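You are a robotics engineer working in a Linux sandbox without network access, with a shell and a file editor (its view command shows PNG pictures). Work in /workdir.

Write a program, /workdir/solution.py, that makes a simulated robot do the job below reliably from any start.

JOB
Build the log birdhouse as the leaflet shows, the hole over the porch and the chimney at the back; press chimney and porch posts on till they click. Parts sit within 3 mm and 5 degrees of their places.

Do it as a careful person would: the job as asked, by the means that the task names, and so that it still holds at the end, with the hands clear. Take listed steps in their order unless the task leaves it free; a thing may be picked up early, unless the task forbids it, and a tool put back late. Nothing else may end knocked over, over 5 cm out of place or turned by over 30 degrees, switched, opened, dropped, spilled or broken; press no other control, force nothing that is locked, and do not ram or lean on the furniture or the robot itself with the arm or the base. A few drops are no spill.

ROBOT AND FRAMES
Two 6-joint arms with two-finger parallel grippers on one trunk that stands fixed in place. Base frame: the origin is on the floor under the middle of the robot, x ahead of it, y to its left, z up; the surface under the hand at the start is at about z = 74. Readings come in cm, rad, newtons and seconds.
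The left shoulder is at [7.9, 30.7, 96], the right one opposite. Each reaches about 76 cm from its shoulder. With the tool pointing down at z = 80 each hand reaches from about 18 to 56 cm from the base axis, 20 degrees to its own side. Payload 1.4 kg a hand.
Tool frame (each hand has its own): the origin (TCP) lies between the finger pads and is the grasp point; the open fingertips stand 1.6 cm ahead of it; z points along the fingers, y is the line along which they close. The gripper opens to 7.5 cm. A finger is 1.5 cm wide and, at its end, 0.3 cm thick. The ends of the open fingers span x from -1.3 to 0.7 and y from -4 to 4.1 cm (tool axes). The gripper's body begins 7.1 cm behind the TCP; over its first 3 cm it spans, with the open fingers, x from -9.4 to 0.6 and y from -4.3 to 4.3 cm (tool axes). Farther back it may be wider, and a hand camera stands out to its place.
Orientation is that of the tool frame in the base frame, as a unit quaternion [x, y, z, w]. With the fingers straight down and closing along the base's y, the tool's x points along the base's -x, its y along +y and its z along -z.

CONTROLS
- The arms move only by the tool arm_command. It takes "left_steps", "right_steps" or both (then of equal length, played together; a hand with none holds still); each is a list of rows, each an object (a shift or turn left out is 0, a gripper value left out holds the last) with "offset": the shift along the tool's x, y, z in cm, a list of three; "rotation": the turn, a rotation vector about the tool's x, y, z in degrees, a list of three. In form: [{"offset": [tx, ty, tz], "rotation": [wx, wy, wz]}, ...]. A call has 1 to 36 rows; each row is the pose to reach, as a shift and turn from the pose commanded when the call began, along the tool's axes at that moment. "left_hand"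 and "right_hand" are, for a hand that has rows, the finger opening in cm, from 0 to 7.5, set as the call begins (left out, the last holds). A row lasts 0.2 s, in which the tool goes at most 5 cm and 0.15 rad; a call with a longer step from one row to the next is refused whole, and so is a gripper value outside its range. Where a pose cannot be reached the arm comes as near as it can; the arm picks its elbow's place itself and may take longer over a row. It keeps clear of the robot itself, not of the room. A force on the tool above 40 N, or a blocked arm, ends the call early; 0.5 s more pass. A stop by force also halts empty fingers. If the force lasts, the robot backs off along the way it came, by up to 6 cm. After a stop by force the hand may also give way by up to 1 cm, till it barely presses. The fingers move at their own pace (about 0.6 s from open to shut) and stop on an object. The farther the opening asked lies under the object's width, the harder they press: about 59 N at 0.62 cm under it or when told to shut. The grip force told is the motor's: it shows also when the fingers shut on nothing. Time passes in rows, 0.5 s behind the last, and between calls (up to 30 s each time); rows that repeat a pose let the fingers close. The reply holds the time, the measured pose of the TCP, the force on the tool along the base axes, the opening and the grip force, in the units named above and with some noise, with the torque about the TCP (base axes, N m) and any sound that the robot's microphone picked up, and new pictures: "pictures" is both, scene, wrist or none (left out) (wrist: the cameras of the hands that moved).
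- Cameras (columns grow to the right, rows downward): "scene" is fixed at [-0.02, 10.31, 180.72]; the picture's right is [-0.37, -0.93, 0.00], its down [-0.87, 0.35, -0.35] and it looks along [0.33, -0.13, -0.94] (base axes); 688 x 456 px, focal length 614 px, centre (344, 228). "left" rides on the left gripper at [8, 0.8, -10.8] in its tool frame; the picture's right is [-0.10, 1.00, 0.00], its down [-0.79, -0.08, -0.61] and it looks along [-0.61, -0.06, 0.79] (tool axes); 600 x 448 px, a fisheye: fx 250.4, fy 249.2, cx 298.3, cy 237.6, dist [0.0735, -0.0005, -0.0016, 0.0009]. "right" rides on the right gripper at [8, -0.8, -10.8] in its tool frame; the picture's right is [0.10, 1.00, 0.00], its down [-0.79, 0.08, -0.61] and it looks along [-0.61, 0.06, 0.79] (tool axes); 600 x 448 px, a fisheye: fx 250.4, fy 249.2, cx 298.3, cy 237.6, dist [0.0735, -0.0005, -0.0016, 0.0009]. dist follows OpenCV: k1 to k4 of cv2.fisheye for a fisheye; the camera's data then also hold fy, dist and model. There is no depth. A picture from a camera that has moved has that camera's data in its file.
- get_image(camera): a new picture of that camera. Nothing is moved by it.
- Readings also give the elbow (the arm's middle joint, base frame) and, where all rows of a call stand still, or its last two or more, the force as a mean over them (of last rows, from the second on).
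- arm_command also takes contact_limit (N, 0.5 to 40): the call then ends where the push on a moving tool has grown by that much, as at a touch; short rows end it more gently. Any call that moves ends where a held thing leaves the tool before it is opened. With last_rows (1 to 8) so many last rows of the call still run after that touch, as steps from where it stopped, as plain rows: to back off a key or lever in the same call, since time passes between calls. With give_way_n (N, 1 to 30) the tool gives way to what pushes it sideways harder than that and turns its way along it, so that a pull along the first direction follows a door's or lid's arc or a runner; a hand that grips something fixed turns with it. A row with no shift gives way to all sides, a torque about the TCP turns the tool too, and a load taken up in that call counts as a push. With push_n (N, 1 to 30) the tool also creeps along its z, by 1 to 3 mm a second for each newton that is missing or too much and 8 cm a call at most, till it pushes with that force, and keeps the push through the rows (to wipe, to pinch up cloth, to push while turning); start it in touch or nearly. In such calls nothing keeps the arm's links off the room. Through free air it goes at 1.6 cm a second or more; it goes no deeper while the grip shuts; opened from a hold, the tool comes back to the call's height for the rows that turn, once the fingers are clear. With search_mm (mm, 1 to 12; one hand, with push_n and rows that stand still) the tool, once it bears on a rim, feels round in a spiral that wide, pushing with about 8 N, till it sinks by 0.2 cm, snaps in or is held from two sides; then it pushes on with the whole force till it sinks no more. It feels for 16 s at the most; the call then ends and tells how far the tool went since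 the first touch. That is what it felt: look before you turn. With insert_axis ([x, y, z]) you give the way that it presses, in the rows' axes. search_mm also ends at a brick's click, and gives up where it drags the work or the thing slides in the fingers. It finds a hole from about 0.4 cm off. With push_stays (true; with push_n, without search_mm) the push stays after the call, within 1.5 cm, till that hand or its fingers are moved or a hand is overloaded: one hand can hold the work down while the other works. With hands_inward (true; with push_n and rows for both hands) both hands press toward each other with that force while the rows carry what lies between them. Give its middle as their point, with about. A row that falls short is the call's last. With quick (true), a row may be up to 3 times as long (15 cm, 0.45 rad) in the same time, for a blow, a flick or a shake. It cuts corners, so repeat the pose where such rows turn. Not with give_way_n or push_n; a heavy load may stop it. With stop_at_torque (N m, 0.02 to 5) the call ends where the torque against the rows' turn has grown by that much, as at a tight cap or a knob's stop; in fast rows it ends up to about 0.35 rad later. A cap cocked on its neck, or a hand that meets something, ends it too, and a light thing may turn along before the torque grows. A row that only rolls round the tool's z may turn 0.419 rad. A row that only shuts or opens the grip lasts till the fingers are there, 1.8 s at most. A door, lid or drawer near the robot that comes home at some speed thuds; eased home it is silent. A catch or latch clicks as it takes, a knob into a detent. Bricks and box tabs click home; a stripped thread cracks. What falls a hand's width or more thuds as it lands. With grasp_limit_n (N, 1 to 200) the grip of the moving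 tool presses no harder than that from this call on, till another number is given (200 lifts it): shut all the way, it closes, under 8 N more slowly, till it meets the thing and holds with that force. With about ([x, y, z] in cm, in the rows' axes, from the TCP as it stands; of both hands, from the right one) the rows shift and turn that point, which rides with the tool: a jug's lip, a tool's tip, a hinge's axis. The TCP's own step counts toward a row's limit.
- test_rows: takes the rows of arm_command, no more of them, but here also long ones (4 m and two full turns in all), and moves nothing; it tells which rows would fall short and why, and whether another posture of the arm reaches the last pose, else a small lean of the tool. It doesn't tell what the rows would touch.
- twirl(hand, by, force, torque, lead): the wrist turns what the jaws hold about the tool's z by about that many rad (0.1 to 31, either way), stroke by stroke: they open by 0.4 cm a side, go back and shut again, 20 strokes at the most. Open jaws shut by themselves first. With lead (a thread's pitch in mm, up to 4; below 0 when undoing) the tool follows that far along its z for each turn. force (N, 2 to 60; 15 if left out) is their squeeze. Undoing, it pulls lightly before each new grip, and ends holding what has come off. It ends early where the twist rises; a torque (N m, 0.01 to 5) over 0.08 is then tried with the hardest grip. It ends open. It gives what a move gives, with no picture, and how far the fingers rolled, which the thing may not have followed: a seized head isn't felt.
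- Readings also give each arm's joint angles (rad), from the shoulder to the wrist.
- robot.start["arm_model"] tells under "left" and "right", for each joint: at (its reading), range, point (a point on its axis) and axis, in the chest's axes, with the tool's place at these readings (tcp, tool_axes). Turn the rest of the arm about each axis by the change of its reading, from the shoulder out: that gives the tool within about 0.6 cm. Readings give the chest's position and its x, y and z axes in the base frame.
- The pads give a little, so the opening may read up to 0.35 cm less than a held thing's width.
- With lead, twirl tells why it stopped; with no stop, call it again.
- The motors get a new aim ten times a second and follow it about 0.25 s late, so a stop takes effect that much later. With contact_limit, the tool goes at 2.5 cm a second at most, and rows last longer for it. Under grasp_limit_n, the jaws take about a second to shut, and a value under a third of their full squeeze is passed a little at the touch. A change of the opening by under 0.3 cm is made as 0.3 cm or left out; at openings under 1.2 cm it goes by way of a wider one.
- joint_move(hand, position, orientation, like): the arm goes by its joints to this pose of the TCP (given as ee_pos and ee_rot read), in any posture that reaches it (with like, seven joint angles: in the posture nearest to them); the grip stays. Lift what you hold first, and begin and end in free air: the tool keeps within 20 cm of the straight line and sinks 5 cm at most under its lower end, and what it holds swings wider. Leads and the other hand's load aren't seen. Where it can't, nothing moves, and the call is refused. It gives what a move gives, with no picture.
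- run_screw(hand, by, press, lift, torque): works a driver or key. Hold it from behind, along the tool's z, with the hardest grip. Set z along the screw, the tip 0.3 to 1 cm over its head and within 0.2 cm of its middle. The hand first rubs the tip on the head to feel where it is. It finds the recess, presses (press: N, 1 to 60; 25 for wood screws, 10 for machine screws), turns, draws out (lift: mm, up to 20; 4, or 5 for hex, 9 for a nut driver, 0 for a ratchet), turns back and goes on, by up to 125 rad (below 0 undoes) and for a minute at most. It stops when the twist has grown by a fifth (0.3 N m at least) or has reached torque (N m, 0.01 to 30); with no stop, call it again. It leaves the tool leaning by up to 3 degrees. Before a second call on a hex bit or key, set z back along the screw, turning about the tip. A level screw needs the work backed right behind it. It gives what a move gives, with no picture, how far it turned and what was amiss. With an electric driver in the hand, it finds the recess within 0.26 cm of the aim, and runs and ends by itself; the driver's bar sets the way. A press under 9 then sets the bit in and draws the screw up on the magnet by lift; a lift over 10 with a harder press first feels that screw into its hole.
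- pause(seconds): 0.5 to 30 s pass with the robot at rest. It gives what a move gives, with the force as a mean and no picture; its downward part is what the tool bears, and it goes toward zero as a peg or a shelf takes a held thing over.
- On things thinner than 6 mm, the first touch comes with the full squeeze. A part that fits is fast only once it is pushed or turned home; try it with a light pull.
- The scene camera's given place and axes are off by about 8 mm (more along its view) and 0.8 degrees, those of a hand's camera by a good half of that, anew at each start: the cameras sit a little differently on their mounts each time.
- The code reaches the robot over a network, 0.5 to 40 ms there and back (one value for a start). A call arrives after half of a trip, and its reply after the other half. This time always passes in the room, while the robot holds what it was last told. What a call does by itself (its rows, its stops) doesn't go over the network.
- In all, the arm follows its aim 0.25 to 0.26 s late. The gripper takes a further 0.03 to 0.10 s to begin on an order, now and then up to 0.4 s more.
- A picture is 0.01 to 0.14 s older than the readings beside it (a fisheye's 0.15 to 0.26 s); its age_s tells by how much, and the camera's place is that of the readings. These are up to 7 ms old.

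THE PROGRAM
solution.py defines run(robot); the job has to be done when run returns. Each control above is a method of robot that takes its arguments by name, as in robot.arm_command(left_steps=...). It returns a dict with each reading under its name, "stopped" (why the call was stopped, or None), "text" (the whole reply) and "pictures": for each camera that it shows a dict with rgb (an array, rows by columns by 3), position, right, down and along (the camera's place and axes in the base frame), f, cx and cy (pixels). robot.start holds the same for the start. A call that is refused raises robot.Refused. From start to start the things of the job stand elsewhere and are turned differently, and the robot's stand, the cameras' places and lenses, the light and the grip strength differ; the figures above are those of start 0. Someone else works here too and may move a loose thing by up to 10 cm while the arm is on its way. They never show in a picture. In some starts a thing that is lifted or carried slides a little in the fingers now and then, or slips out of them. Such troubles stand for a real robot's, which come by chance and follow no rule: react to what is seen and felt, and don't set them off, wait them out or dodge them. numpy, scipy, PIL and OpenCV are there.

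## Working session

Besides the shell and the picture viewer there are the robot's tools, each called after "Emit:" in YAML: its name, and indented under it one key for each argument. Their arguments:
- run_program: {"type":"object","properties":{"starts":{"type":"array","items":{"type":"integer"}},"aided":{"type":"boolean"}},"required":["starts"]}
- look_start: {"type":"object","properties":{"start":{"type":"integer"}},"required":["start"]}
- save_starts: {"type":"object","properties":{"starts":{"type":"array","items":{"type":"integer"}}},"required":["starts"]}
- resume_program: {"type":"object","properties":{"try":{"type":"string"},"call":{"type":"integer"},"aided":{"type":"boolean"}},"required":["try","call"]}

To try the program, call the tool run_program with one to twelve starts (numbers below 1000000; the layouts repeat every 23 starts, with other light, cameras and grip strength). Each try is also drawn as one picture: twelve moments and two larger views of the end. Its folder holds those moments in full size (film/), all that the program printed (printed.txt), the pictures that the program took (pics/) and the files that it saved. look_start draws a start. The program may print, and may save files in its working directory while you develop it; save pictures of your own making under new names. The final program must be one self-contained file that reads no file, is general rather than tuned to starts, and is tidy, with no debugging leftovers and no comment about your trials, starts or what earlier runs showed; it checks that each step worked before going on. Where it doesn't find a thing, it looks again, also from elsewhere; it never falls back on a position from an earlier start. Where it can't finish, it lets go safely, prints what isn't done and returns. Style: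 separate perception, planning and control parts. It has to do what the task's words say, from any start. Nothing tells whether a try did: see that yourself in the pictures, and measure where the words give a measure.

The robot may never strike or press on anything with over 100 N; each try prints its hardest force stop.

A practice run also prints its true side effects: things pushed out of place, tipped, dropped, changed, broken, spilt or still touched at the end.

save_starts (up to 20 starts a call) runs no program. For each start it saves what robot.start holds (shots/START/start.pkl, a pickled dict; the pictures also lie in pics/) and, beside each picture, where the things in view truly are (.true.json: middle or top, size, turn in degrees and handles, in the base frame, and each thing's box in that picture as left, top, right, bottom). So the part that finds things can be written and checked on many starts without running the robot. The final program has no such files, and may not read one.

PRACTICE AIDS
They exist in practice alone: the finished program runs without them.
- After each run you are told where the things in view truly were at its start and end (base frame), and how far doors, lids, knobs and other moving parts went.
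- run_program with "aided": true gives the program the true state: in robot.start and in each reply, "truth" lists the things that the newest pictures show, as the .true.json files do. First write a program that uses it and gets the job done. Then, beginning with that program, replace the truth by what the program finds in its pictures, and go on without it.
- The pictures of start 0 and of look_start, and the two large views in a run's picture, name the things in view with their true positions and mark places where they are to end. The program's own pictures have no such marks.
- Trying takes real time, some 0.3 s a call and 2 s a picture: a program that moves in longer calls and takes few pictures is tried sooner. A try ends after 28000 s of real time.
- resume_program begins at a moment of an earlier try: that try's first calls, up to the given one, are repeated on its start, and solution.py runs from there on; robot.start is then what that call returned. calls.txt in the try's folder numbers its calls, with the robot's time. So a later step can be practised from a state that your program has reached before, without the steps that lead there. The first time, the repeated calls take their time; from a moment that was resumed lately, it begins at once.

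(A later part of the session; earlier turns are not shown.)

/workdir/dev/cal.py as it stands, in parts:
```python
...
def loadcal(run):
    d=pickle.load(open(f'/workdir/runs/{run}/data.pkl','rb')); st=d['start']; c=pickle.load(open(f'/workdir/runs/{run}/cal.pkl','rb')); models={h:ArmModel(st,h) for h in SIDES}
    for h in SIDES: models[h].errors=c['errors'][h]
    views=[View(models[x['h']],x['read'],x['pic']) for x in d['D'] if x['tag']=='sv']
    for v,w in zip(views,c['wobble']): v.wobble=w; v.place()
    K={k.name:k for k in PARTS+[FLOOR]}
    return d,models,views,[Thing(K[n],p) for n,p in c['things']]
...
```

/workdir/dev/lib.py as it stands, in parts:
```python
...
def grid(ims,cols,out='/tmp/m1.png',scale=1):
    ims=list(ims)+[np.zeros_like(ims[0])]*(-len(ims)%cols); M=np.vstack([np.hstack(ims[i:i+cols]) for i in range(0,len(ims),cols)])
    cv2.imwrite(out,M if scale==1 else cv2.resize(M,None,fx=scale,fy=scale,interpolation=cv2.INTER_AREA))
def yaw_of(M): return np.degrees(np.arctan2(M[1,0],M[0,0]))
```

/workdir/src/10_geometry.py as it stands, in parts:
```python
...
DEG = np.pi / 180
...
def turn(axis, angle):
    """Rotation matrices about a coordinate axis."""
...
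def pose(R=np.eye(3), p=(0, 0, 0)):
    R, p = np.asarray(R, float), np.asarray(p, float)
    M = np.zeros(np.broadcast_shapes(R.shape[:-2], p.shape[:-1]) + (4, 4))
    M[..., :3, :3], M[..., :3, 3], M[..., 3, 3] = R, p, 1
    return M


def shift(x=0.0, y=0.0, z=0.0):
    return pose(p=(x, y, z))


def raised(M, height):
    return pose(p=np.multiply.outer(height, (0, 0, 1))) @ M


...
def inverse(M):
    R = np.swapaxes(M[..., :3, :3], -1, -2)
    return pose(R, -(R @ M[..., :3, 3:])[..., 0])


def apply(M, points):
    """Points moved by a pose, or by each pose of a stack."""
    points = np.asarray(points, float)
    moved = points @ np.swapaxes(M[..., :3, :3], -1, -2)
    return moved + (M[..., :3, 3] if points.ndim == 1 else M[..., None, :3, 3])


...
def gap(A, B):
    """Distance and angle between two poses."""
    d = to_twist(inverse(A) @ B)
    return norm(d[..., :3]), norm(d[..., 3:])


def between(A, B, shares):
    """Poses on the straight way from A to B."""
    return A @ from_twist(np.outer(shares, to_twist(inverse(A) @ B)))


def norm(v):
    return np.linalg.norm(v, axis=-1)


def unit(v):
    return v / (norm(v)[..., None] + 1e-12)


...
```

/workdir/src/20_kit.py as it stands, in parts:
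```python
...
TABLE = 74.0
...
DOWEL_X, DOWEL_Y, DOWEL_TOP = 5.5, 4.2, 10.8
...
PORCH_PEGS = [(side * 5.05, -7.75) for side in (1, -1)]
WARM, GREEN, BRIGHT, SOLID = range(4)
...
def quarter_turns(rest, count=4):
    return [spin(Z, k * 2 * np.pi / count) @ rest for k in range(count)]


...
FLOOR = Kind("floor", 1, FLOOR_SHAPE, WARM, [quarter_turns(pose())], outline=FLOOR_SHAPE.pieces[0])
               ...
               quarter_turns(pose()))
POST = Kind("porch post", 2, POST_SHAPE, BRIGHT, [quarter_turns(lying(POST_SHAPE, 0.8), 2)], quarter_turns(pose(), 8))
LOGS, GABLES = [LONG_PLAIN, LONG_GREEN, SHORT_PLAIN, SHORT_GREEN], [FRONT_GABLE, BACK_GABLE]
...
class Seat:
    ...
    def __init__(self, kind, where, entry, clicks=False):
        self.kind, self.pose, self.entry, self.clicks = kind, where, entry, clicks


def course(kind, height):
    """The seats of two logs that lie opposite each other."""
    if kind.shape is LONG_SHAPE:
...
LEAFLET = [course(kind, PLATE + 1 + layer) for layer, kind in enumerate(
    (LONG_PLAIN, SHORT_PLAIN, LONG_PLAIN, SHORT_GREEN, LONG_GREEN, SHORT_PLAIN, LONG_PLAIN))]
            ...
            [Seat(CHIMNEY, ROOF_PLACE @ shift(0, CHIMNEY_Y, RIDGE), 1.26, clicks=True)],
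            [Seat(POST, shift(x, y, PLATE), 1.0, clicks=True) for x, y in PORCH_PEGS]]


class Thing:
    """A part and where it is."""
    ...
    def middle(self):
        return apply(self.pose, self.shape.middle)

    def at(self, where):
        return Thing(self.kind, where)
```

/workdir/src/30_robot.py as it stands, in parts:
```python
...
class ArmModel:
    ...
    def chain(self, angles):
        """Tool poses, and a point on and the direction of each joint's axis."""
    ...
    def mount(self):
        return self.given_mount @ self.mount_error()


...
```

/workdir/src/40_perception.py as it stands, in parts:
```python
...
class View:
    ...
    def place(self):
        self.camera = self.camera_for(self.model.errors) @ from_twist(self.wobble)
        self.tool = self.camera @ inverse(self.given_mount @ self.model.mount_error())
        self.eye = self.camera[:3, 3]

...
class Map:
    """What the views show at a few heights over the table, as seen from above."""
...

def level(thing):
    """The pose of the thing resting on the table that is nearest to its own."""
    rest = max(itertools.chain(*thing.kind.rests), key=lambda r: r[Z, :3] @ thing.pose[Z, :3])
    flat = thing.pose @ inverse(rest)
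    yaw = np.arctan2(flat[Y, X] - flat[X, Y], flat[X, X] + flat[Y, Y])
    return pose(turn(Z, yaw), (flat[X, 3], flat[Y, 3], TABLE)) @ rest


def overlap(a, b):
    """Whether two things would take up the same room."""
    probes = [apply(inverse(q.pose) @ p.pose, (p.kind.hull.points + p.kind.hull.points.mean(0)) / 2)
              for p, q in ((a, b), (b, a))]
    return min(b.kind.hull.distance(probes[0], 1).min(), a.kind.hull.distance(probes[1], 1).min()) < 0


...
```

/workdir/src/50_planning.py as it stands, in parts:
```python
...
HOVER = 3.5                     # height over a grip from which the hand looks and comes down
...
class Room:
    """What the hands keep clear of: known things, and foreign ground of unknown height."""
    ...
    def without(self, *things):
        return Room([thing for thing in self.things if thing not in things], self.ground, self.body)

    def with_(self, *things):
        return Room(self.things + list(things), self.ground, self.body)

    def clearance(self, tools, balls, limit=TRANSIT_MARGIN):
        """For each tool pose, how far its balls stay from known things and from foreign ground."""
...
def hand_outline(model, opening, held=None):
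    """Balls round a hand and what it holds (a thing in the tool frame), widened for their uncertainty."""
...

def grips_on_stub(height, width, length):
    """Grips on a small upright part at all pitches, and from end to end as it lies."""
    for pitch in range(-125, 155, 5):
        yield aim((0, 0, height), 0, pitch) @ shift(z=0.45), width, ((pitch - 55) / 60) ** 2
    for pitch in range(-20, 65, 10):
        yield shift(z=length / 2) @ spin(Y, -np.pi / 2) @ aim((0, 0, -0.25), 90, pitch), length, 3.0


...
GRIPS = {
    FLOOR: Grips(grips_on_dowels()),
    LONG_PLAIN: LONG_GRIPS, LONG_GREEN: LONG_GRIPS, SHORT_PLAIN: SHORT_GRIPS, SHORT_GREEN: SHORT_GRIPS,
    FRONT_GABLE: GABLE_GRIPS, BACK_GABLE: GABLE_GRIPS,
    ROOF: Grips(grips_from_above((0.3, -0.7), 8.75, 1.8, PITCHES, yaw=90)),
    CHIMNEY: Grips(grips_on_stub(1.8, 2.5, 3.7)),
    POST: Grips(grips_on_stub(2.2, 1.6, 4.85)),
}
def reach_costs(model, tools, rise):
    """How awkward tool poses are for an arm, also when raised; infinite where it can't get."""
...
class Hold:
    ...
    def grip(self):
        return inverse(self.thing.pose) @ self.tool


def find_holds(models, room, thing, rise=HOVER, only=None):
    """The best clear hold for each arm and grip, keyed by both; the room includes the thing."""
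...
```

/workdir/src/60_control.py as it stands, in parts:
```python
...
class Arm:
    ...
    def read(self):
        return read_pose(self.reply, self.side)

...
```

```bash
cd /workdir && cat >> dev/lib.py <<'E'
def topview(things,bg=None,sc=4,extra=(),text=''):
    lo=np.array([12,-64]); im=np.full((68*sc,124*sc,3),60,np.uint8) if bg is None else cv2.resize(bg,(124*sc,68*sc))[::-1,::-1].copy()
    def px(P): return np.c_[(60-P[:,1])*sc,(80-P[:,0])*sc].round().astype(np.int32)
    for t,f in [(t,1) for t in things]+[(t,0) for t in extra]:
        c={GREEN:(80,200,80),BRIGHT:(255,255,255)}.get(t.kind.colour,(80,80,220) if t.kind is CHIMNEY else (120,180,230))
        h=cv2.convexHull(px(apply(t.pose,t.shape.corners)))
        cv2.fillConvexPoly(im,h,c) if f else cv2.polylines(im,[h],True,(255,0,255),1)
        if t.kind is FLOOR:
            for u in px(apply(t.pose,np.array([(*p,0) for p in PORCH_PEGS]))): cv2.circle(im,tuple(int(x) for x in u),3,(0,0,0) if f else (255,0,255),-1)
    cv2.putText(im,text,(3,68*sc-5),0,.5,(0,255,255),1)
    return im
RUNS={int(r.split('start')[1]):r for r in ['010_start%d'%k for k in(0,1,2,3,5,10,13,20)]+['011_start%d'%k for k in(4,6,7,8,9,11,12,14)]}
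E
cat > /tmp/t.py <<'E'
from cal import *
ims=[]
for k,r in sorted(RUNS.items()):
    d,models,views,things=loadcal(r); m=Map(views,things,heights=(0.3,)); S=m.layers[0][...,SOLID]
    ims.append(topview(things,(np.dstack([S*.9,S*.3,S*.2])*200+40).astype(np.uint8),text=str(k)))
grid(ims,4)
E
./py /tmp/t.py
```

```text
(no output)
```

View /tmp/m1.png

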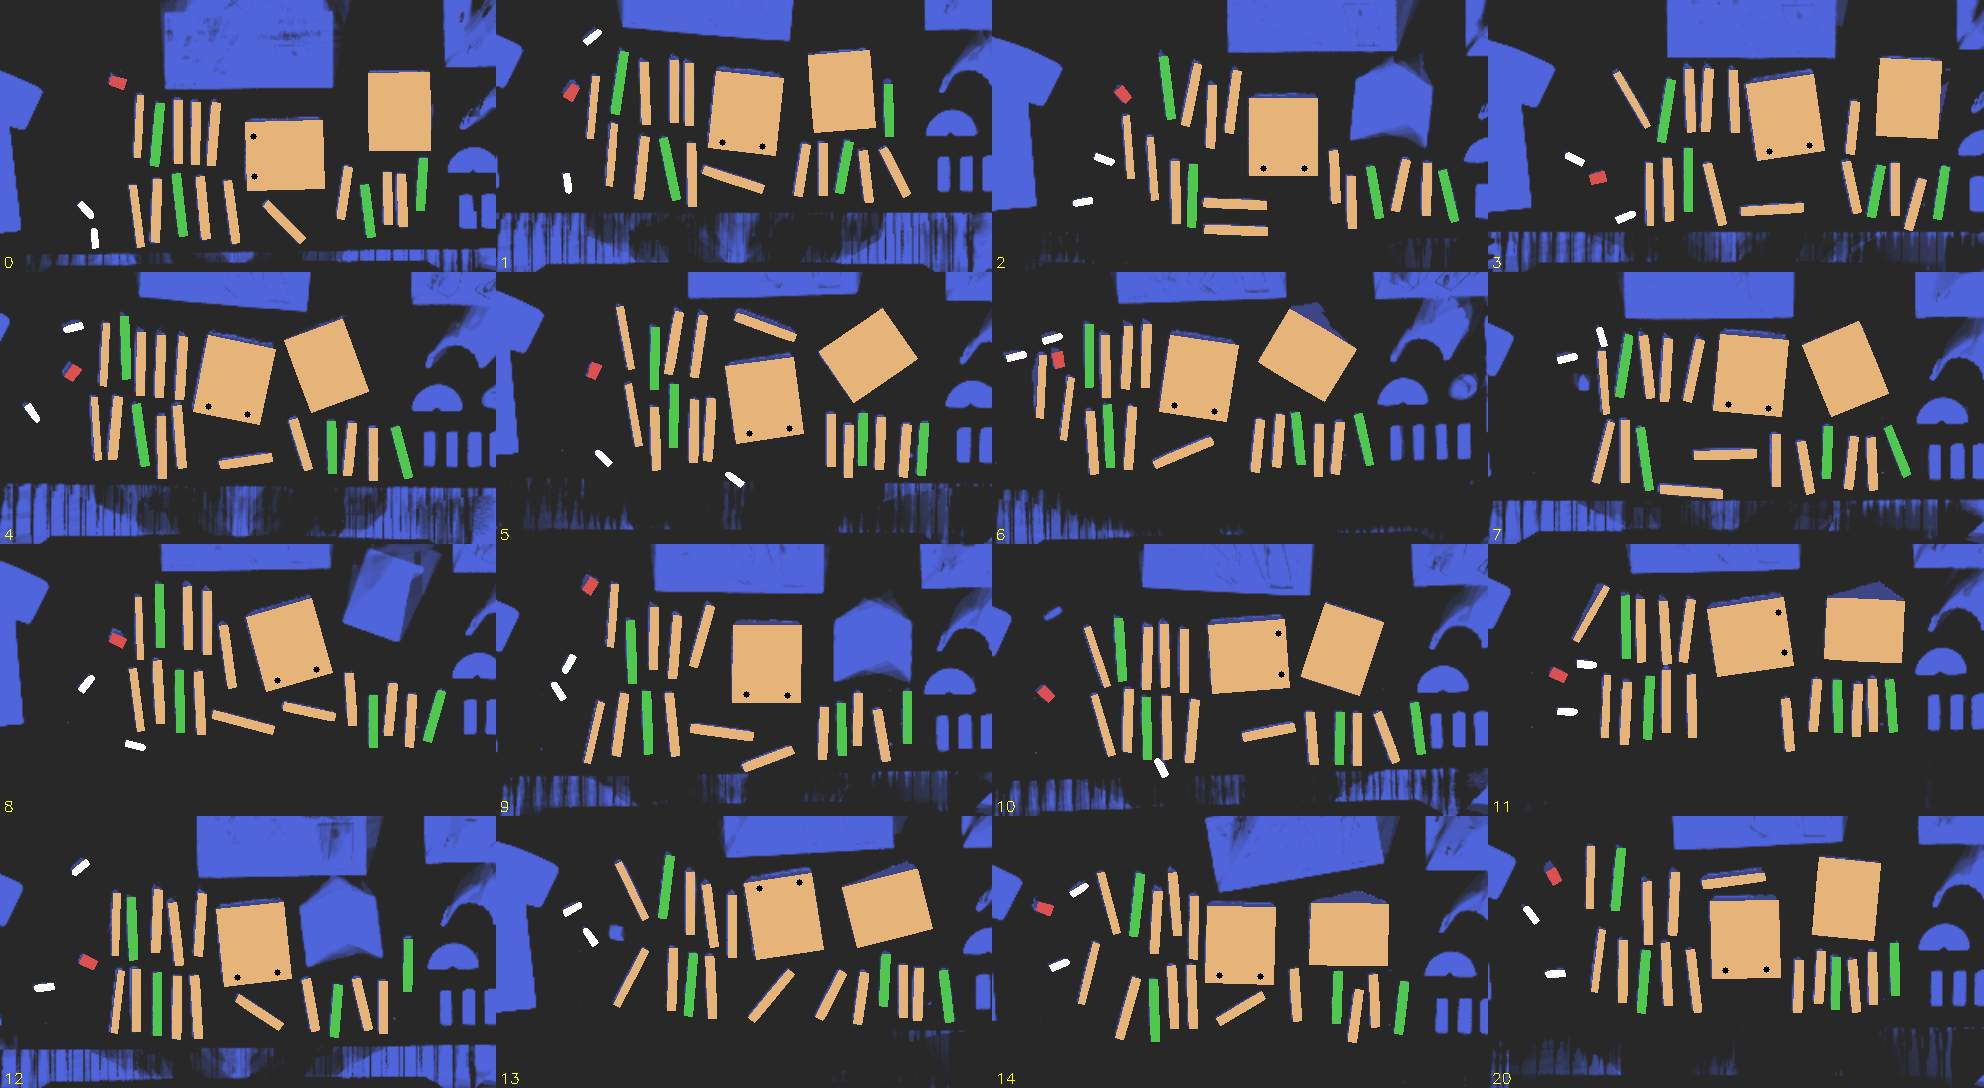

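```bash
cd /workdir && python3 - <<'E'
s=open('src/40_perception.py').read()
a=s.index('def level(thing):'); b=s.index('def overlap(')
s=s[:a]+'''class Ground:
    """The table top: its near edge, and where things stand that are not known parts."""

    FOREIGN_HEIGHT = 22.0

    def __init__(self, views, things):
        chart = Map(views, things, heights=(0.3,))
        self.origin, self.size = chart.cells[0, 0], chart.cells.shape[:2]
        self.near_edge = min(apply(thing.pose, thing.shape.corners)[:, X].min() for thing in things)
        solid = (chart.layers[0][..., SOLID] > 0.65) & (self.field(things) > 0.8)
        solid = (solid & (chart.cells[..., X] > self.near_edge + 1)).astype(np.uint8)
        solid = cv2.morphologyEx(solid, cv2.MORPH_OPEN, np.ones((2, 2)))
        self.foreign = self._distances(1 - solid) - self._distances(solid)
        _, _, stats, centres = cv2.connectedComponentsWithStats(solid)
        areas, places = stats[1:, cv2.CC_STAT_AREA] * Map.CELL ** 2, self.origin + centres[1:, ::-1] * Map.CELL
        self.blobs = [(area, np.r_[place, TABLE + 1]) for area, place in zip(areas, places) if area > 2]

    @staticmethod
    def _distances(mask):
        return np.minimum(cv2.distanceTransform(mask, cv2.DIST_L2, 5) * Map.CELL, 50)

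    def _cells(self, points):
        return ((points[..., :2] - self.origin) / Map.CELL).round().astype(np.int32)

    def field(self, things):
        """Each cell's distance from the things, as seen from above."""
        free = np.ones(self.size, np.uint8)
        for thing in things:
            corners = self._cells(apply(thing.pose, thing.shape.corners))
            cv2.fillConvexPoly(free, cv2.convexHull(np.ascontiguousarray(corners[:, ::-1])), 0)
        return self._distances(free)

    def lookup(self, field, points):
        return field[tuple(np.moveaxis(np.clip(self._cells(points), 0, np.array(self.size) - 1), -1, 0))]

    def from_foreign(self, points):
        return np.maximum(self.lookup(self.foreign, points), points[..., Z] - TABLE - self.FOREIGN_HEIGHT)


def rest_of(thing):
    """The way of resting on the table that is nearest to the thing's pose."""
    rests = np.array(list(itertools.chain(*thing.kind.rests)))[:, None] @ thing.kind.symmetries
    return max(rests.reshape(-1, 4, 4), key=lambda rest: rest[Z, :3] @ thing.pose[Z, :3])


def level(thing):
    """The pose of the thing resting on the table that is nearest to its own."""
    rest = rest_of(thing)
    flat = thing.pose @ inverse(rest)
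    return pose(turn(Z, heading(flat)), (flat[X, 3], flat[Y, 3], TABLE)) @ rest


'''+s[b:]
open('src/40_perception.py','w').write(s)
s=open('src/10_geometry.py').read()
s=s.replace('''def between(A''','''def heading(M):
    """How far a nearly level pose is turned about the vertical."""
    return np.arctan2(M[..., Y, X] - M[..., X, Y], M[..., X, X] + M[..., Y, Y])


def between(A''')
open('src/10_geometry.py','w').write(s)
s=open('src/20_kit.py').read()
s=s.replace('''        self.kind, self.pose, self.entry, self.clicks = kind, where, entry, clicks
''','''        self.kind, self.pose, self.entry, self.clicks = kind, where, entry, clicks

    def on(self, floor_pose):
        return Thing(self.kind, floor_pose @ self.pose)
''').replace("quarter_turns(pose(), 8))","quarter_turns(pose(), 12))").replace('''in PORCH_PEGS]]
''','''in PORCH_PEGS]]
SEATS = list(itertools.chain(*LEAFLET))
''')
open('src/20_kit.py','w').write(s)
s=open('src/50_planning.py').read()
s+='''

class Move:
    """Takes a part with one hold and sets it down elsewhere with the same grip."""

    def __init__(self, thing, take, give, cost):
        self.thing, self.take, self.give, self.cost = thing, take, give, cost


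def direct_move(thing, takes, gives):
    costs = GRIPS[thing.kind].costs
    moves = [Move(thing, take, gives[key], take.cost + gives[key].cost + costs[key[1]])
             for key, take in takes.items() if key in gives]
    return min(moves, key=lambda move: move.cost, default=None)


def clear_grips(model, things, thing, rise):
    """Grip numbers and tool poses that fit on a thing among others, whatever the arm can reach."""
    grips, rows = GRIPS[thing.kind], []
    tools = (thing.pose @ thing.kind.symmetries)[:, None] @ grips.tools
    for width in np.unique(grips.widths):
        which = np.argwhere((tools[..., Z, Z] < -0.35) & (grips.widths == width))
        if len(which):
            way = raised(tools[tuple(which.T)], np.linspace(0, rise, 3)[:, None])
            clear = Room(things + [thing], body=False).clearance(way, hand_outline(model, width + 1.2), 0.5)
            rows += list(which[clear.min(0)[:, 0] > 0.02])
    sides, indices = np.array(rows, int).reshape(-1, 2).T
    return indices, tools[sides, indices]


def travel_costs(model, tools, rise):
    """Reach costs that also rule out a wrist or a camera too near the robot's body."""
    costs = reach_costs(model, tools, rise)
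    bulk = hand_outline(model, 2.0)
    bulk = bulk[bulk[:, 3] > 2.4]
    fine = np.isfinite(costs)
    if fine.any():
        clear = Room([]).clearance(raised(tools[fine], 0.0), bulk[[0, -9, -8, -7, -2, -1]], 1.0)[:, 0]
        costs[fine] += np.where(clear > 0.3, 0, np.inf)
    return costs


def footprint(thing, spacing=1.5):
    """Points that cover the ground under a thing."""
    corners = apply(thing.pose, thing.shape.corners) * (1, 1, 0)
    outline = corners[ConvexHull(corners[:, :2]).vertices]
    rim = np.vstack([np.linspace(a, b, int(norm(b - a) / spacing) + 1, endpoint=False)
                     for a, b in zip(outline, np.roll(outline, 1, axis=0))])
    rim = rim[np.unique((rim / 0.6).round(), axis=0, return_index=True)[1]]
    return np.vstack([rim] + [rim[::2] + share * (rim.mean(0) - rim[::2]) for share in (0.35, 0.7)])


class Spots:
    """The free places on the table for a part, and what it costs each arm and grip to get there."""

    def __init__(self, models, room, thing, keep_off):
        rest, ground = rest_of(thing), room.ground
        places = itertools.product(np.arange(ground.near_edge + 2, 60, 2.5), np.arange(-46, 50, 2.5), [TABLE])
        yaws = np.arange(0, np.pi if thing.kind in LOGS + GABLES else 2 * np.pi, 30 * DEG)
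        flats = pose(turn(Z, yaws)[:, None], np.array(list(places))).reshape(-1, 4, 4)
        points = apply(flats, footprint(thing.at(rest)))
        field = np.minimum(ground.field(room.without(thing).things + list(keep_off)), ground.foreign)
        free = np.minimum(ground.lookup(field, points).min(1), points[..., X].min(1) - ground.near_edge + 1.8)
        chosen = np.flatnonzero(free > 1.3)
        chosen = np.random.default_rng(len(chosen)).permutation(chosen)[:700]
        self.things = [thing.at(flat @ rest) for flat in flats[chosen]]
        self.crowding = 0.6 * np.maximum(3 - free[chosen], 0)
        indices, tools = clear_grips(models[0], [], thing.at(raised(rest, TABLE)), 0.0)
        tools = flats[chosen] @ raised(tools, -TABLE)[:, None]
        self.costs = {}
        for model in models:
            for index, costs in zip(indices, travel_costs(model, tools, HOVER)):
                self.costs[model, index] = np.minimum(costs, self.costs.get((model, index), np.inf))
        self.grip_costs = GRIPS[thing.kind].costs

    def cheapest(self, ends):
        """For each spot, the least cost of a move between it and one of the ends: costs keyed like holds."""
        options = [self.costs[key] + self.grip_costs[key[1]] + cost for key, cost in ends.items() if key in self.costs]
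        return np.min(options + [np.full(len(self.things), np.inf)], axis=0) + self.crowding


REGRIP = 3.0                    # cost of setting a part down and taking it again


def plan_stopover(models, room, thing, takes, gives, keep_off=()):
    """The first move of the cheapest way to the gives by way of the table; without gives, just out of the way."""
    spots, others = Spots(models, room, thing, keep_off), room.without(thing)
    if not spots.things:
        return None
    if gives:
        last = spots.cheapest({key: hold.cost for key, hold in gives.items()}) + REGRIP
        onward = np.minimum(last, spots.cheapest({key: (c + last).min() for key, c in spots.costs.items()}) + REGRIP)
    else:
        last, onward = None, 0.03 * norm(np.array([spot.middle for spot in spots.things]) - thing.middle)
    total, moves = spots.cheapest({key: hold.cost for key, hold in takes.items()}) + onward, []
    poses = np.array([spot.pose for spot in spots.things])
    for _ in range(25):
        best = total.argmin()
        if np.isinf(total[best]) or len(moves) == 3:
            break
        spot = spots.things[best]
        holds = find_holds(models, others.with_(spot), spot, only=[*takes, *gives])
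        move, rest = direct_move(thing, takes, holds), onward[best]
        if gives and rest == last[best]:
            second = direct_move(spot, holds, gives)
            rest = second.cost + REGRIP if second else np.inf
        if move and np.isfinite(rest):
            move.cost += rest + spots.crowding[best]
            moves.append(move)
        distance, angle = gap(poses, spot.pose)
        total[(distance < 4) & (angle < 0.6)] = np.inf
    return min(moves, key=lambda move: move.cost, default=None)


def plan_delivery(models, room, candidates, goal, rise):
    """The next move that brings one of the candidates toward a goal, and whether it gets there."""
    gives = find_holds(models, room.with_(goal), goal, rise)
    if not gives:
        return None, False
    takes = {thing: find_holds(models, room, thing) for thing in candidates}
    direct = min(filter(None, (direct_move(thing, takes[thing], gives) for thing in candidates)),
                 key=lambda move: move.cost, default=None)
    if direct and direct.cost < 4 + REGRIP:
        return direct, True
    graspable = sorted((t for t in candidates if takes[t]), key=lambda t: min(h.cost for h in takes[t].values()))
    stopovers = (plan_stopover(models, room, thing, takes[thing], gives, [goal]) for thing in graspable)
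    stopover = next(filter(None, stopovers), None)
    if direct and (stopover is None or direct.cost < stopover.cost + 1):
        return direct, True
    return stopover, False


def floor_way(start, goal, count=9):
    """Poses of the floor as it slides to a goal, or to each of several; it turns mostly toward the end."""
    shares = np.linspace(0, 1, count).reshape((-1,) + (1,) * (goal.ndim - 2))
    yaws = heading(start) + heading(inverse(start) @ goal) * shares ** 1.5
    return pose(turn(Z, yaws), start[:3, 3] + shares[..., None] * (goal[..., :3, 3] - start[:3, 3]))


def in_floors_way(way, thing):
    """Whether a loose thing is where the floor slides, or crowds the place where it stops."""
    local = apply(inverse(way), footprint(thing, 3.0))
    beside = norm(np.maximum(np.abs(local[..., :2]) - FLOOR.hull.high[:2], 0)).min(-1)
    wanted = 2.5 if thing.middle[Z] > TABLE + 2 else 0.6
    return (beside.min(0) < np.minimum(0.9, beside[0] - 0.1)) | (beside[-1] < wanted)


def seat_costs(models, floors, seat, loose):
    """For each pose of the floor, the cost of the best way to fill a seat, with a change of hands if need be."""
    base = shift(z=TABLE)
    house = [Thing(FLOOR, base)] + [earlier.on(base) for earlier in SEATS[:SEATS.index(seat)]]
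    indices, tools = clear_grips(models[0], house, seat.on(base), seat.entry)
    lying_there = Thing(seat.kind, base @ seat.kind.rests[0][0])
    grip_costs = GRIPS[seat.kind].costs
    usable = np.flatnonzero(np.isin(indices, clear_grips(models[0], [], lying_there, 0.0)[0]) & (grip_costs[indices] < 2.5))
    directions = np.c_[tools[usable, :3, Z] / 0.17, tools[usable, :3, X] / 0.5].round()
    usable = usable[np.unique(directions, axis=0, return_index=True)[1]]
    tools, best = floors[:, None] @ raised(tools[usable], -TABLE), np.full(len(floors), np.inf)
    for model in models:
        far = [model.outward * thing.middle[Y] < -10 for thing in loose if thing.kind is seat.kind]
        costs = travel_costs(model, tools, seat.entry + 2) + grip_costs[indices[usable]]
        best = np.minimum(best, costs.min(1) + (REGRIP + 1) * np.mean(far or [0]))
    return best


def choose_site(models, ground, floor, loose, seats):
    """Where the floor should stand so that the arms reach all the seats; None if there is no such place."""
    places = np.array(list(itertools.product(np.arange(32, 55, 2), np.arange(-16, 17, 2), [TABLE])))
    yaws = heading(floor.pose) + np.arange(-180, 180, 12) * DEG
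    sites = np.concatenate([floor.pose[None], pose(turn(Z, yaws)[:, None], places).reshape(-1, 4, 4)])
    distance, angle = gap(floor.pose, sites)
    costs = np.r_[-2 * REGRIP, np.zeros(len(sites) - 1)] + 0.1 * distance + 3 * angle
    outline = footprint(Thing(FLOOR, pose()), 4.0)
    costs[1:][apply(sites[1:], outline)[..., X].min(1) < ground.near_edge - 1] = np.inf
    for number, seat in enumerate(sorted(seats, key=lambda seat: not seat.clicks)):
        if number == min(2, len(seats) - 1):
            way = floor_way(floor.pose, sites)
            foreign = ground.lookup(ground.foreign, apply(way, outline)).min(-1)
            costs[foreign.min(0) < np.minimum(1.0, foreign[0] - 0.1)] = np.inf
            costs += (REGRIP + 1) * sum(in_floors_way(way, thing) for thing in loose)
        keep = np.argsort(costs)[:min(np.isfinite(costs).sum(), 5000 if number < 3 else 1000 if number < 7 else 300)]
        if not len(keep):
            return None
        sites, costs = sites[keep], costs[keep] + seat_costs(models, sites[keep], seat, loose)
    return sites[costs.argmin()] if np.isfinite(costs).any() else None


def plan_slide(models, room, house, goal):
    """The hold on a dowel with which an arm slides the floor farthest toward a goal, and the floor's poses."""
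    floor, best = house[0], (np.inf, None, None)
    way, loose = floor_way(floor.pose, goal, 17), room.without(*house)
    for hold in find_holds(models, room, floor, rise=DOWEL_TOP - 4).values():
        tools = way @ hold.grip
        costs = reach_costs(hold.model, tools, DOWEL_TOP - 4)
        count = int(np.cumprod(np.isfinite(costs)).sum())
        if count > 2:
            cost = hold.cost + costs[:count].max() + 0.8 * (len(way) - count) + 0.3 * (tools[0, Z, 3] - TABLE)
            cost += 0.1 * np.abs(np.cross(unit(goal[:3, 3] - floor.pose[:3, 3]), tools[0, :3, 3] - floor.pose[:3, 3])[Z])
            if cost < best[0] and loose.clearance(tools[:count], hand_outline(hold.model, hold.opening))[:, 0].min() > 0.3:
                best = cost, hold, way[:count]
    return best[1:]


def look_poses(model, room, target, distance):
    """Clear tool poses whose camera has a point in full view, the most convenient first."""
    bearing = np.arctan2(*(target - model.base)[1::-1]) / DEG
    angles = np.array(list(itertools.product(range(-100, 101, 20), range(-15, 76, 15), (-25, 0, 25))))
    tools = np.array([aim((0, 0, 0), bearing + yaw, pitch, lean) for yaw, pitch, lean in angles])
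    cameras = tools @ model.mount()
    rays = cameras[:, :3, :3] @ unit(np.array([0, -0.4, 1]))
    tools[:, :3, 3] = target - distance * rays - cameras[:, :3, 3]
    costs = reach_costs(model, tools, 0.0) + 3 * (1 + rays[:, Z])
    order = np.argsort(costs)[:np.isfinite(costs).sum()]
    if not len(order):
        return []
    clear = room.clearance(tools[order], hand_outline(model, WIDEST))
    return list(tools[order[(clear > 1.5).all(1)]])
'''
open('src/50_planning.py','w').write(s)
E
cat > /tmp/t.py <<'E'
from cal import *
m=loadcal('010_start0')[1]['left']; b=hand_outline(m,2.0); b=b[b[:,3]>2.4]; print(b)
E
./py /tmp/t.py
```

```text
[[ -7.8   -2.7   -9.6    2.41]
 [ -7.8    2.7   -9.6    2.41]
 [ -4.4    0.   -12.5    4.64]
 [ -4.4    0.   -15.     4.92]
 [ -4.4    0.   -17.5    5.31]
 [  8.36   1.23 -11.2    2.66]
 [  9.22   1.31 -12.31   2.71]]
```

```bash
cd /workdir && python3 - <<'E'
s=open('src/50_planning.py').read()
s=s.replace('''    costs = reach_costs(model, tools, rise)
    bulk = hand_outline(model, 2.0)
    bulk = bulk[bulk[:, 3] > 2.4]
    fine = np.isfinite(costs)
    if fine.any():
        clear = Room([]).clearance(raised(tools[fine], 0.0), bulk[[0, -9, -8, -7, -2, -1]], 1.0)[:, 0]
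        costs[fine] += np.where(clear > 0.3, 0, np.inf)
''','''    costs, balls = reach_costs(model, tools, rise), hand_outline(model, 2.0)
    fine = np.isfinite(costs)
    if fine.any():
        costs[fine] += np.where(Room([]).clearance(tools[fine], balls[balls[:, 3] > 2.4], 1.0)[:, 0] > 0, 0, np.inf)
''')
open('src/50_planning.py','w').write(s)
E
cat > dev/dry.py <<'E'
from cal import *
def dry(k):
    d,models,views,things=loadcal(RUNS[k]); M=list(models.values()); t0=time.process_time()
    floor=things[0]; loose=things[1:]; g=Ground(views,things); log=[]
    site=choose_site(M,g,floor,loose,SEATS); t1=time.process_time()
    if site is None: print(k,'NO SITE'); return topview(things,text=str(k))
    way=floor_way(floor.pose,site); orig=[t.at(t.pose) for t in things]
    for t in [t for t in loose if in_floors_way(way,t)]:
        room=Room([floor]+loose,g); mv=plan_stopover(M,room,t,find_holds(M,room,t),{},[floor.at(w) for w in way])
        if mv is None: log.append('CLEAR-FAIL'); loose.remove(t); continue
        t.pose=mv.give.thing.pose; log.append('clr')
    t2=time.process_time()
    for n in range(4):
        if gap(floor.pose,site)[0]<.5 and gap(floor.pose,site)[1]<.03: break
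        h,w=plan_slide(M,Room([floor]+loose,g),[floor],site)
        if h is None: log.append('SLIDE-FAIL'); break
        log.append('slide%s%d'%(h.model.side[0],len(w))); floor.pose=w[-1]
    floor.pose=site; im=topview(orig,extra=[floor]+[t for t,o in zip(loose,orig[1:]) if gap(t.pose,o.pose)[0]>1],text=str(k)); built=[]
    for seat in SEATS:
        goal=seat.on(floor.pose); s=''
        for n in range(4):
            c=[t for t in loose if t.kind is seat.kind]
            if not c: s='-'; break
            mv,final=plan_delivery(M,Room([floor]+built+loose,g),c,goal,seat.entry+2)
            if mv is None: s+='FAIL'; loose.remove(c[0]); break
            s+=mv.take.model.side[0]
            if final: s+='%.0f'%mv.cost; loose.remove(mv.thing); break
            mv.thing.pose=mv.give.thing.pose
        else: s+='LOOP'
        built.append(goal); log.append(s)
    print(k,site[:2,3],round(yaw_of(site)),np.diff([t0,t1,t2,time.process_time()]).round(),' '.join(log),flush=True); return im
if __name__=='__main__':
    for k in sys.argv[1:]: cv2.imwrite(f'/tmp/dry{k}.png',dry(int(k)))
E
(./py dev/../dry.py 0 1 2>&1 || true) | tail -20
```

```text
python3.13: can't open file '/workdir/dev/dev/../dry.py': [Errno 2] No such file or directory
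```

```bash
cd /workdir && (./py dry.py 0 4 > /tmp/o1 2>&1 & ./py dry.py 1 13 > /tmp/o2 2>&1; wait; tail -20 /tmp/o1 /tmp/o2)
```

```text
tail: option used in invalid context -- 2
```

```bash
cat /tmp/o1 /tmp/o2 | tail -n 30
```

```text
Traceback (most recent call last):
  File "/workdir/dev/dry.py", line 33, in <module>
    for k in sys.argv[1:]: cv2.imwrite(f'/tmp/dry{k}.png',dry(int(k)))
                                                          ~~~^^^^^^^^
  File "/workdir/dev/dry.py", line 5, in dry
    site=choose_site(M,g,floor,loose,SEATS); t1=time.process_time()
  File "/workdir/src/50_planning.py", line 369, in choose_site
    sites, costs = sites[keep], costs[keep] + seat_costs(models, sites[keep], seat, loose)
                                              ~~~~~~~~~~^^^^^^^^^^^^^^^^^^^^^^^^^^^^^^^^^^
  File "/workdir/src/50_planning.py", line 347, in seat_costs
    best = np.minimum(best, costs.min(1) + (REGRIP + 1) * np.mean(far or [0]))
                            ~~~~~~~~~^^^
ValueError: zero-size array to reduction operation minimum which has no identity
Traceback (most recent call last):
  File "/workdir/dev/dry.py", line 33, in <module>
    for k in sys.argv[1:]: cv2.imwrite(f'/tmp/dry{k}.png',dry(int(k)))
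                                                          ~~~^^^^^^^^
  File "/workdir/dev/dry.py", line 5, in dry
    site=choose_site(M,g,floor,loose,SEATS); t1=time.process_time()
  File "/workdir/src/50_planning.py", line 369, in choose_site
    sites, costs = sites[keep], costs[keep] + seat_costs(models, sites[keep], seat, loose)
                                              ~~~~~~~~~~^^^^^^^^^^^^^^^^^^^^^^^^^^^^^^^^^^
  File "/workdir/src/50_planning.py", line 347, in seat_costs
    best = np.minimum(best, costs.min(1) + (REGRIP + 1) * np.mean(far or [0]))
                            ~~~~~~~~~^^^
ValueError: zero-size array to reduction operation minimum which has no identity
```

```bash
cd /workdir && cat > /tmp/t.py <<'E'
from cal import *
m=loadcal('010_start0')[1]['left']; base=shift(z=TABLE)
for n in (0,1,2,3,4,12,14,15,16,17,18,19):
    seat=SEATS[n]; house=[Thing(FLOOR,base)]+[e.on(base) for e in SEATS[:n]]
    i,t=clear_grips(m,house,seat.on(base),seat.entry); i2,t2=clear_grips(m,[],Thing(seat.kind,base@seat.kind.rests[0][0]),0.)
    G=GRIPS[seat.kind]; p=lambda i: sorted(set((np.degrees(np.arctan2(-G.tools[i][:,2,0],-np.sign(G.tools[i][:,2,2]+9)*G.tools[i][:,2,2])).round()).astype(int).tolist()))
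    f=lambda l:(l[0],l[-1],len(l)) if l else None
    print(n,seat.kind.name,len(i),f(p(i)),'table',p(i2) if n>16 else f(p(i2)), 'both',p(np.intersect1d(i,i2)) if n>16 else '')
E
./py /tmp/t.py
```

```text
0 long plain log 26 (10, 30, 5) table (-20, 45, 14) both 
1 long plain log 26 (10, 30, 5) table (-20, 45, 14) both 
2 short plain log 28 (5, 55, 7) table (-20, 45, 14) both 
3 short plain log 28 (5, 55, 7) table (-20, 45, 14) both 
4 long plain log 106 (-20, 55, 16) table (-20, 45, 14) both 
12 long plain log 160 (-20, 55, 16) table (-20, 45, 14) both 
14 plain gable 32 (-20, 55, 16) table (-20, 55, 16) both 
15 gable with a hole 32 (-20, 55, 16) table (-20, 55, 16) both 
16 roof 32 (-20, 55, 16) table (-20, 55, 16) both 
17 chimney 104 (-65, 65, 27) table [-125, -120, -115, -110, -105, -100, -95, -90, -85, -80, -75, -70, -65, -60, -55, -50, -45, -40, 25, 35, 45, 50, 55, 60, 65, 70, 75, 80, 85, 90, 95, 100, 105, 110, 115, 120, 125, 130, 135] both [-65, -60, -55, -50, -45, -40, 45, 50, 55, 60, 65]
18 porch post 53 (-55, 55, 15) table [-100, -95, -90, -85, -80, -75, -70, 25, 35, 45, 55, 65, 75, 80, 85, 90, 95, 100, 105, 110] both []
19 porch post 44 (-55, 55, 14) table [-100, -95, -90, -85, -80, -75, -70, 25, 35, 45, 55, 65, 75, 80, 85, 90, 95, 100, 105, 110] both []
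```

```bash
cd /workdir && python3 - <<'E'
s=open('src/50_planning.py').read()
s=s.replace('''def grips_on_stub(height, width, length):''','''def grips_on_stub(height, width, length, depth):''').replace("@ shift(z=0.45), width,","@ shift(z=depth), width,")
s=s.replace("grips_on_stub(1.8, 2.5, 3.7)","grips_on_stub(1.55, 2.5, 3.7, 0.6)").replace("grips_on_stub(2.2, 1.6, 4.85)","grips_on_stub(2.5, 1.6, 4.85, 0.38)")
s=s.replace("best = np.minimum(best, costs.min(1) +","best = np.minimum(best, costs.min(1, initial=np.inf) +")
open('src/50_planning.py','w').write(s)
E
./py /tmp/t.py | tail -n 3 | sed 's/table.*both/both/'; (./py dry.py 0 4 > /tmp/o1 2>&1 & ./py dry.py 1 13 > /tmp/o2 2>&1; wait; cat /tmp/o1 /tmp/o2 | tail -n 30)
```

```text
17 chimney 104 (-65, 65, 27) both [-65, -60, -55, -50, -45, -40, 45, 50, 55, 60, 65]
18 porch post 58 (-55, 60, 16) both [-55, -50, -45]
19 porch post 51 (-55, 60, 15) both [-55, -50, -45]
0 NO SITE
4 NO SITE
1 NO SITE
13 NO SITE
```

```bash
cd /workdir && cat > /tmp/t.py <<'E'
from cal import *
m=loadcal('010_start0')[1]['left']; base=shift(z=TABLE)
t=Thing(POST,base@POST.rests[0][0]); G=GRIPS[POST]; B=hand_outline(m,2.8)
for i,p in enumerate(range(-125,155,5)):
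    if p in (40,45,50,55,60,65,90):
        T=(t.pose@POST.symmetries)@G.tools[i]; T=T[T[:,2,2].argmin()]; P=apply(T,B[:,:3]); c=P[:,2]-74-B[:,3]; c2=t.shape.distance(apply(inverse(t.pose),P),5)-B[:,3]
        print(p,c.min().round(2),B[c.argmin()],c2.min().round(2),B[c2.argmin()])
E
./py /tmp/t.py
```

```text
40 -1.73 [-8.5  -3.5  -7.6   1.58] -0.31 [ -4.4    0.   -17.5    5.31]
45 -0.65 [-8.5  -3.5  -7.6   1.58] -0.31 [ -4.4    0.   -17.5    5.31]
50 -0.03 [-0.35  1.53  1.48  0.31] -0.31 [ -4.4    0.   -17.5    5.31]
55 -0.02 [-0.35  1.53  1.48  0.31] -0.31 [ -4.4    0.   -17.5    5.31]
60 0.0 [-0.35  1.53  1.48  0.31] -0.31 [ -4.4    0.   -17.5    5.31]
65 0.02 [-0.35  1.53  1.48  0.31] -0.31 [ -4.4    0.   -17.5    5.31]
90 0.18 [0.44 1.53 1.48 0.31] -0.31 [ -4.4    0.   -17.5    5.31]
```

```bash
cd /workdir && sed -i 's/grips_on_stub(2.5, 1.6, 4.85, 0.38)/grips_on_stub(2.2, 1.6, 4.85, 0.24)/' src/50_planning.py && (./py dry.py 0 4 > /tmp/o1 2>&1 & ./py dry.py 1 13 > /tmp/o2 2>&1; wait; cat /tmp/o1 /tmp/o2 | tail -n 30)
```

```text
0 [ 40. -10.] 169 [ 8.  0. 10.] slider17 r1 l1 r0 r1 r1 l1 r0 r1 r2 l1 r1 r1 r1 lr0 l2 lr1 r4 l4 ll1 l1
4 [46.  0.] -66 [8. 0. 6.] slidel17 l1 l0 r0 l1 l1 l0 r0 r2 l1 l1 r0 r1 l1 l3 l1 l1 rr1 ll1 l4 FAIL
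1 [44. -2.] -72 [ 8.  0. 10.] clr slider17 l1 l0 r0 r1 l1 l0 r0 r0 l1 l0 r0 r1 l1 l0 l1 l1 FAIL lr0 ll1 ll1
13 [40. -8.] 159 [7. 0. 9.] clr clr slider17 r1 l0 r0 r0 l1 l1 r0 r0 l1 l1 r0 r1 l1 l1 l1 l1 rl2 - ll1 ll1
```

```bash
cd /workdir && (./py dry.py 2 3 5 6 7 8 > /tmp/o1 2>&1 & ./py dry.py 9 10 11 12 14 20 > /tmp/o2 2>&1; wait; cat /tmp/o1 /tmp/o2 | tail -n 30); cat > /tmp/t.py <<'E'
from lib import *
grid([cv2.imread(f'/tmp/dry{k}.png') for k in sorted(RUNS)],4,scale=.85)
E
./py /tmp/t.py
```

```text
2 [ 42. -12.] -78 [8. 0. 7.] slider17 r1 r1 r0 r0 r1 l1 r0 r0 r1 l1 r0 r1 l1 l1 l1 l1 - ll1 l1 l4
3 [ 40. -14.] -82 [8. 0. 8.] slider17 r1 l1 r0 r0 r1 l1 r0 r0 r1 l1 r0 r1 r2 r4 l2 r3 rr1 l1 r4 l5
5 [40. -8.] -70 [8. 0. 7.] slidel17 l1 l0 r0 r0 l1 l1 r0 r1 l1 l0 r0 r0 l1 FAIL l1 l1 FAIL ll1 l1 l1
6 [50.  8.] -62 [7. 0. 8.] slidel17 l1 l0 r2 l1 l1 l0 r1 r2 l1 l0 r1 l3 l1 l1 l1 l1 r2 lr1 ll1 ll1
7 [44. -4.] -59 [ 8.  1. 10.] clr clr slider17 l1 l0 r0 r0 l1 l1 r0 r0 l1 l1 r0 l1 l1 l1 l2 l1 rr1 - lr1 ll1
8 [44. -4.] -63 [7. 1. 8.] clr clr clr slider17 l1 l0 r0 r0 l1 l0 r0 r0 l1 l1 r0 r0 l1 l1 l1 l1 - l1 l1 lr1
9 [48. -4.] -55 [8. 0. 6.] slider17 l2 l1 r1 r1 l1 l1 r1 r1 l1 l1 r1 r1 l1 l1 l1 l1 - lr0 ll1 l4
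10 [42. -4.] -56 [7. 0. 6.] clr slidel17 l0 l0 r0 r1 l0 l0 r1 r2 l0 l0 r1 r2 l0 l0 l1 l1 r1 ll0 l1 -
11 [42. -6.] -51 [7. 0. 9.] clr slidel17 l1 l0 r0 r0 l0 l0 r0 r0 l0 l0 r0 r1 l1 l1 l1 l1 r1 ll0 l1 lr1
12 [40. -4.] -72 [8. 0. 9.] clr slidel17 l1 l0 r0 r0 l0 l0 r0 r1 l1 l2 r0 r0 l1 l3 l1 l1 - l1 lr3 FAIL
14 [40. -4.] -80 [ 9.  0. 10.] clr slidel17 l1 l0 r0 r0 l1 l0 r0 r0 l1 l0 r1 r1 l1 l0 l1 l1 r1 l3 l1 lr1
20 [44. -2.] -77 [7. 0. 9.] slider17 l1 l0 r0 r1 l1 l0 r0 r0 l1 l1 r0 r1 l1 FAIL l1 l1 FAIL lr1 l4 lr1
```

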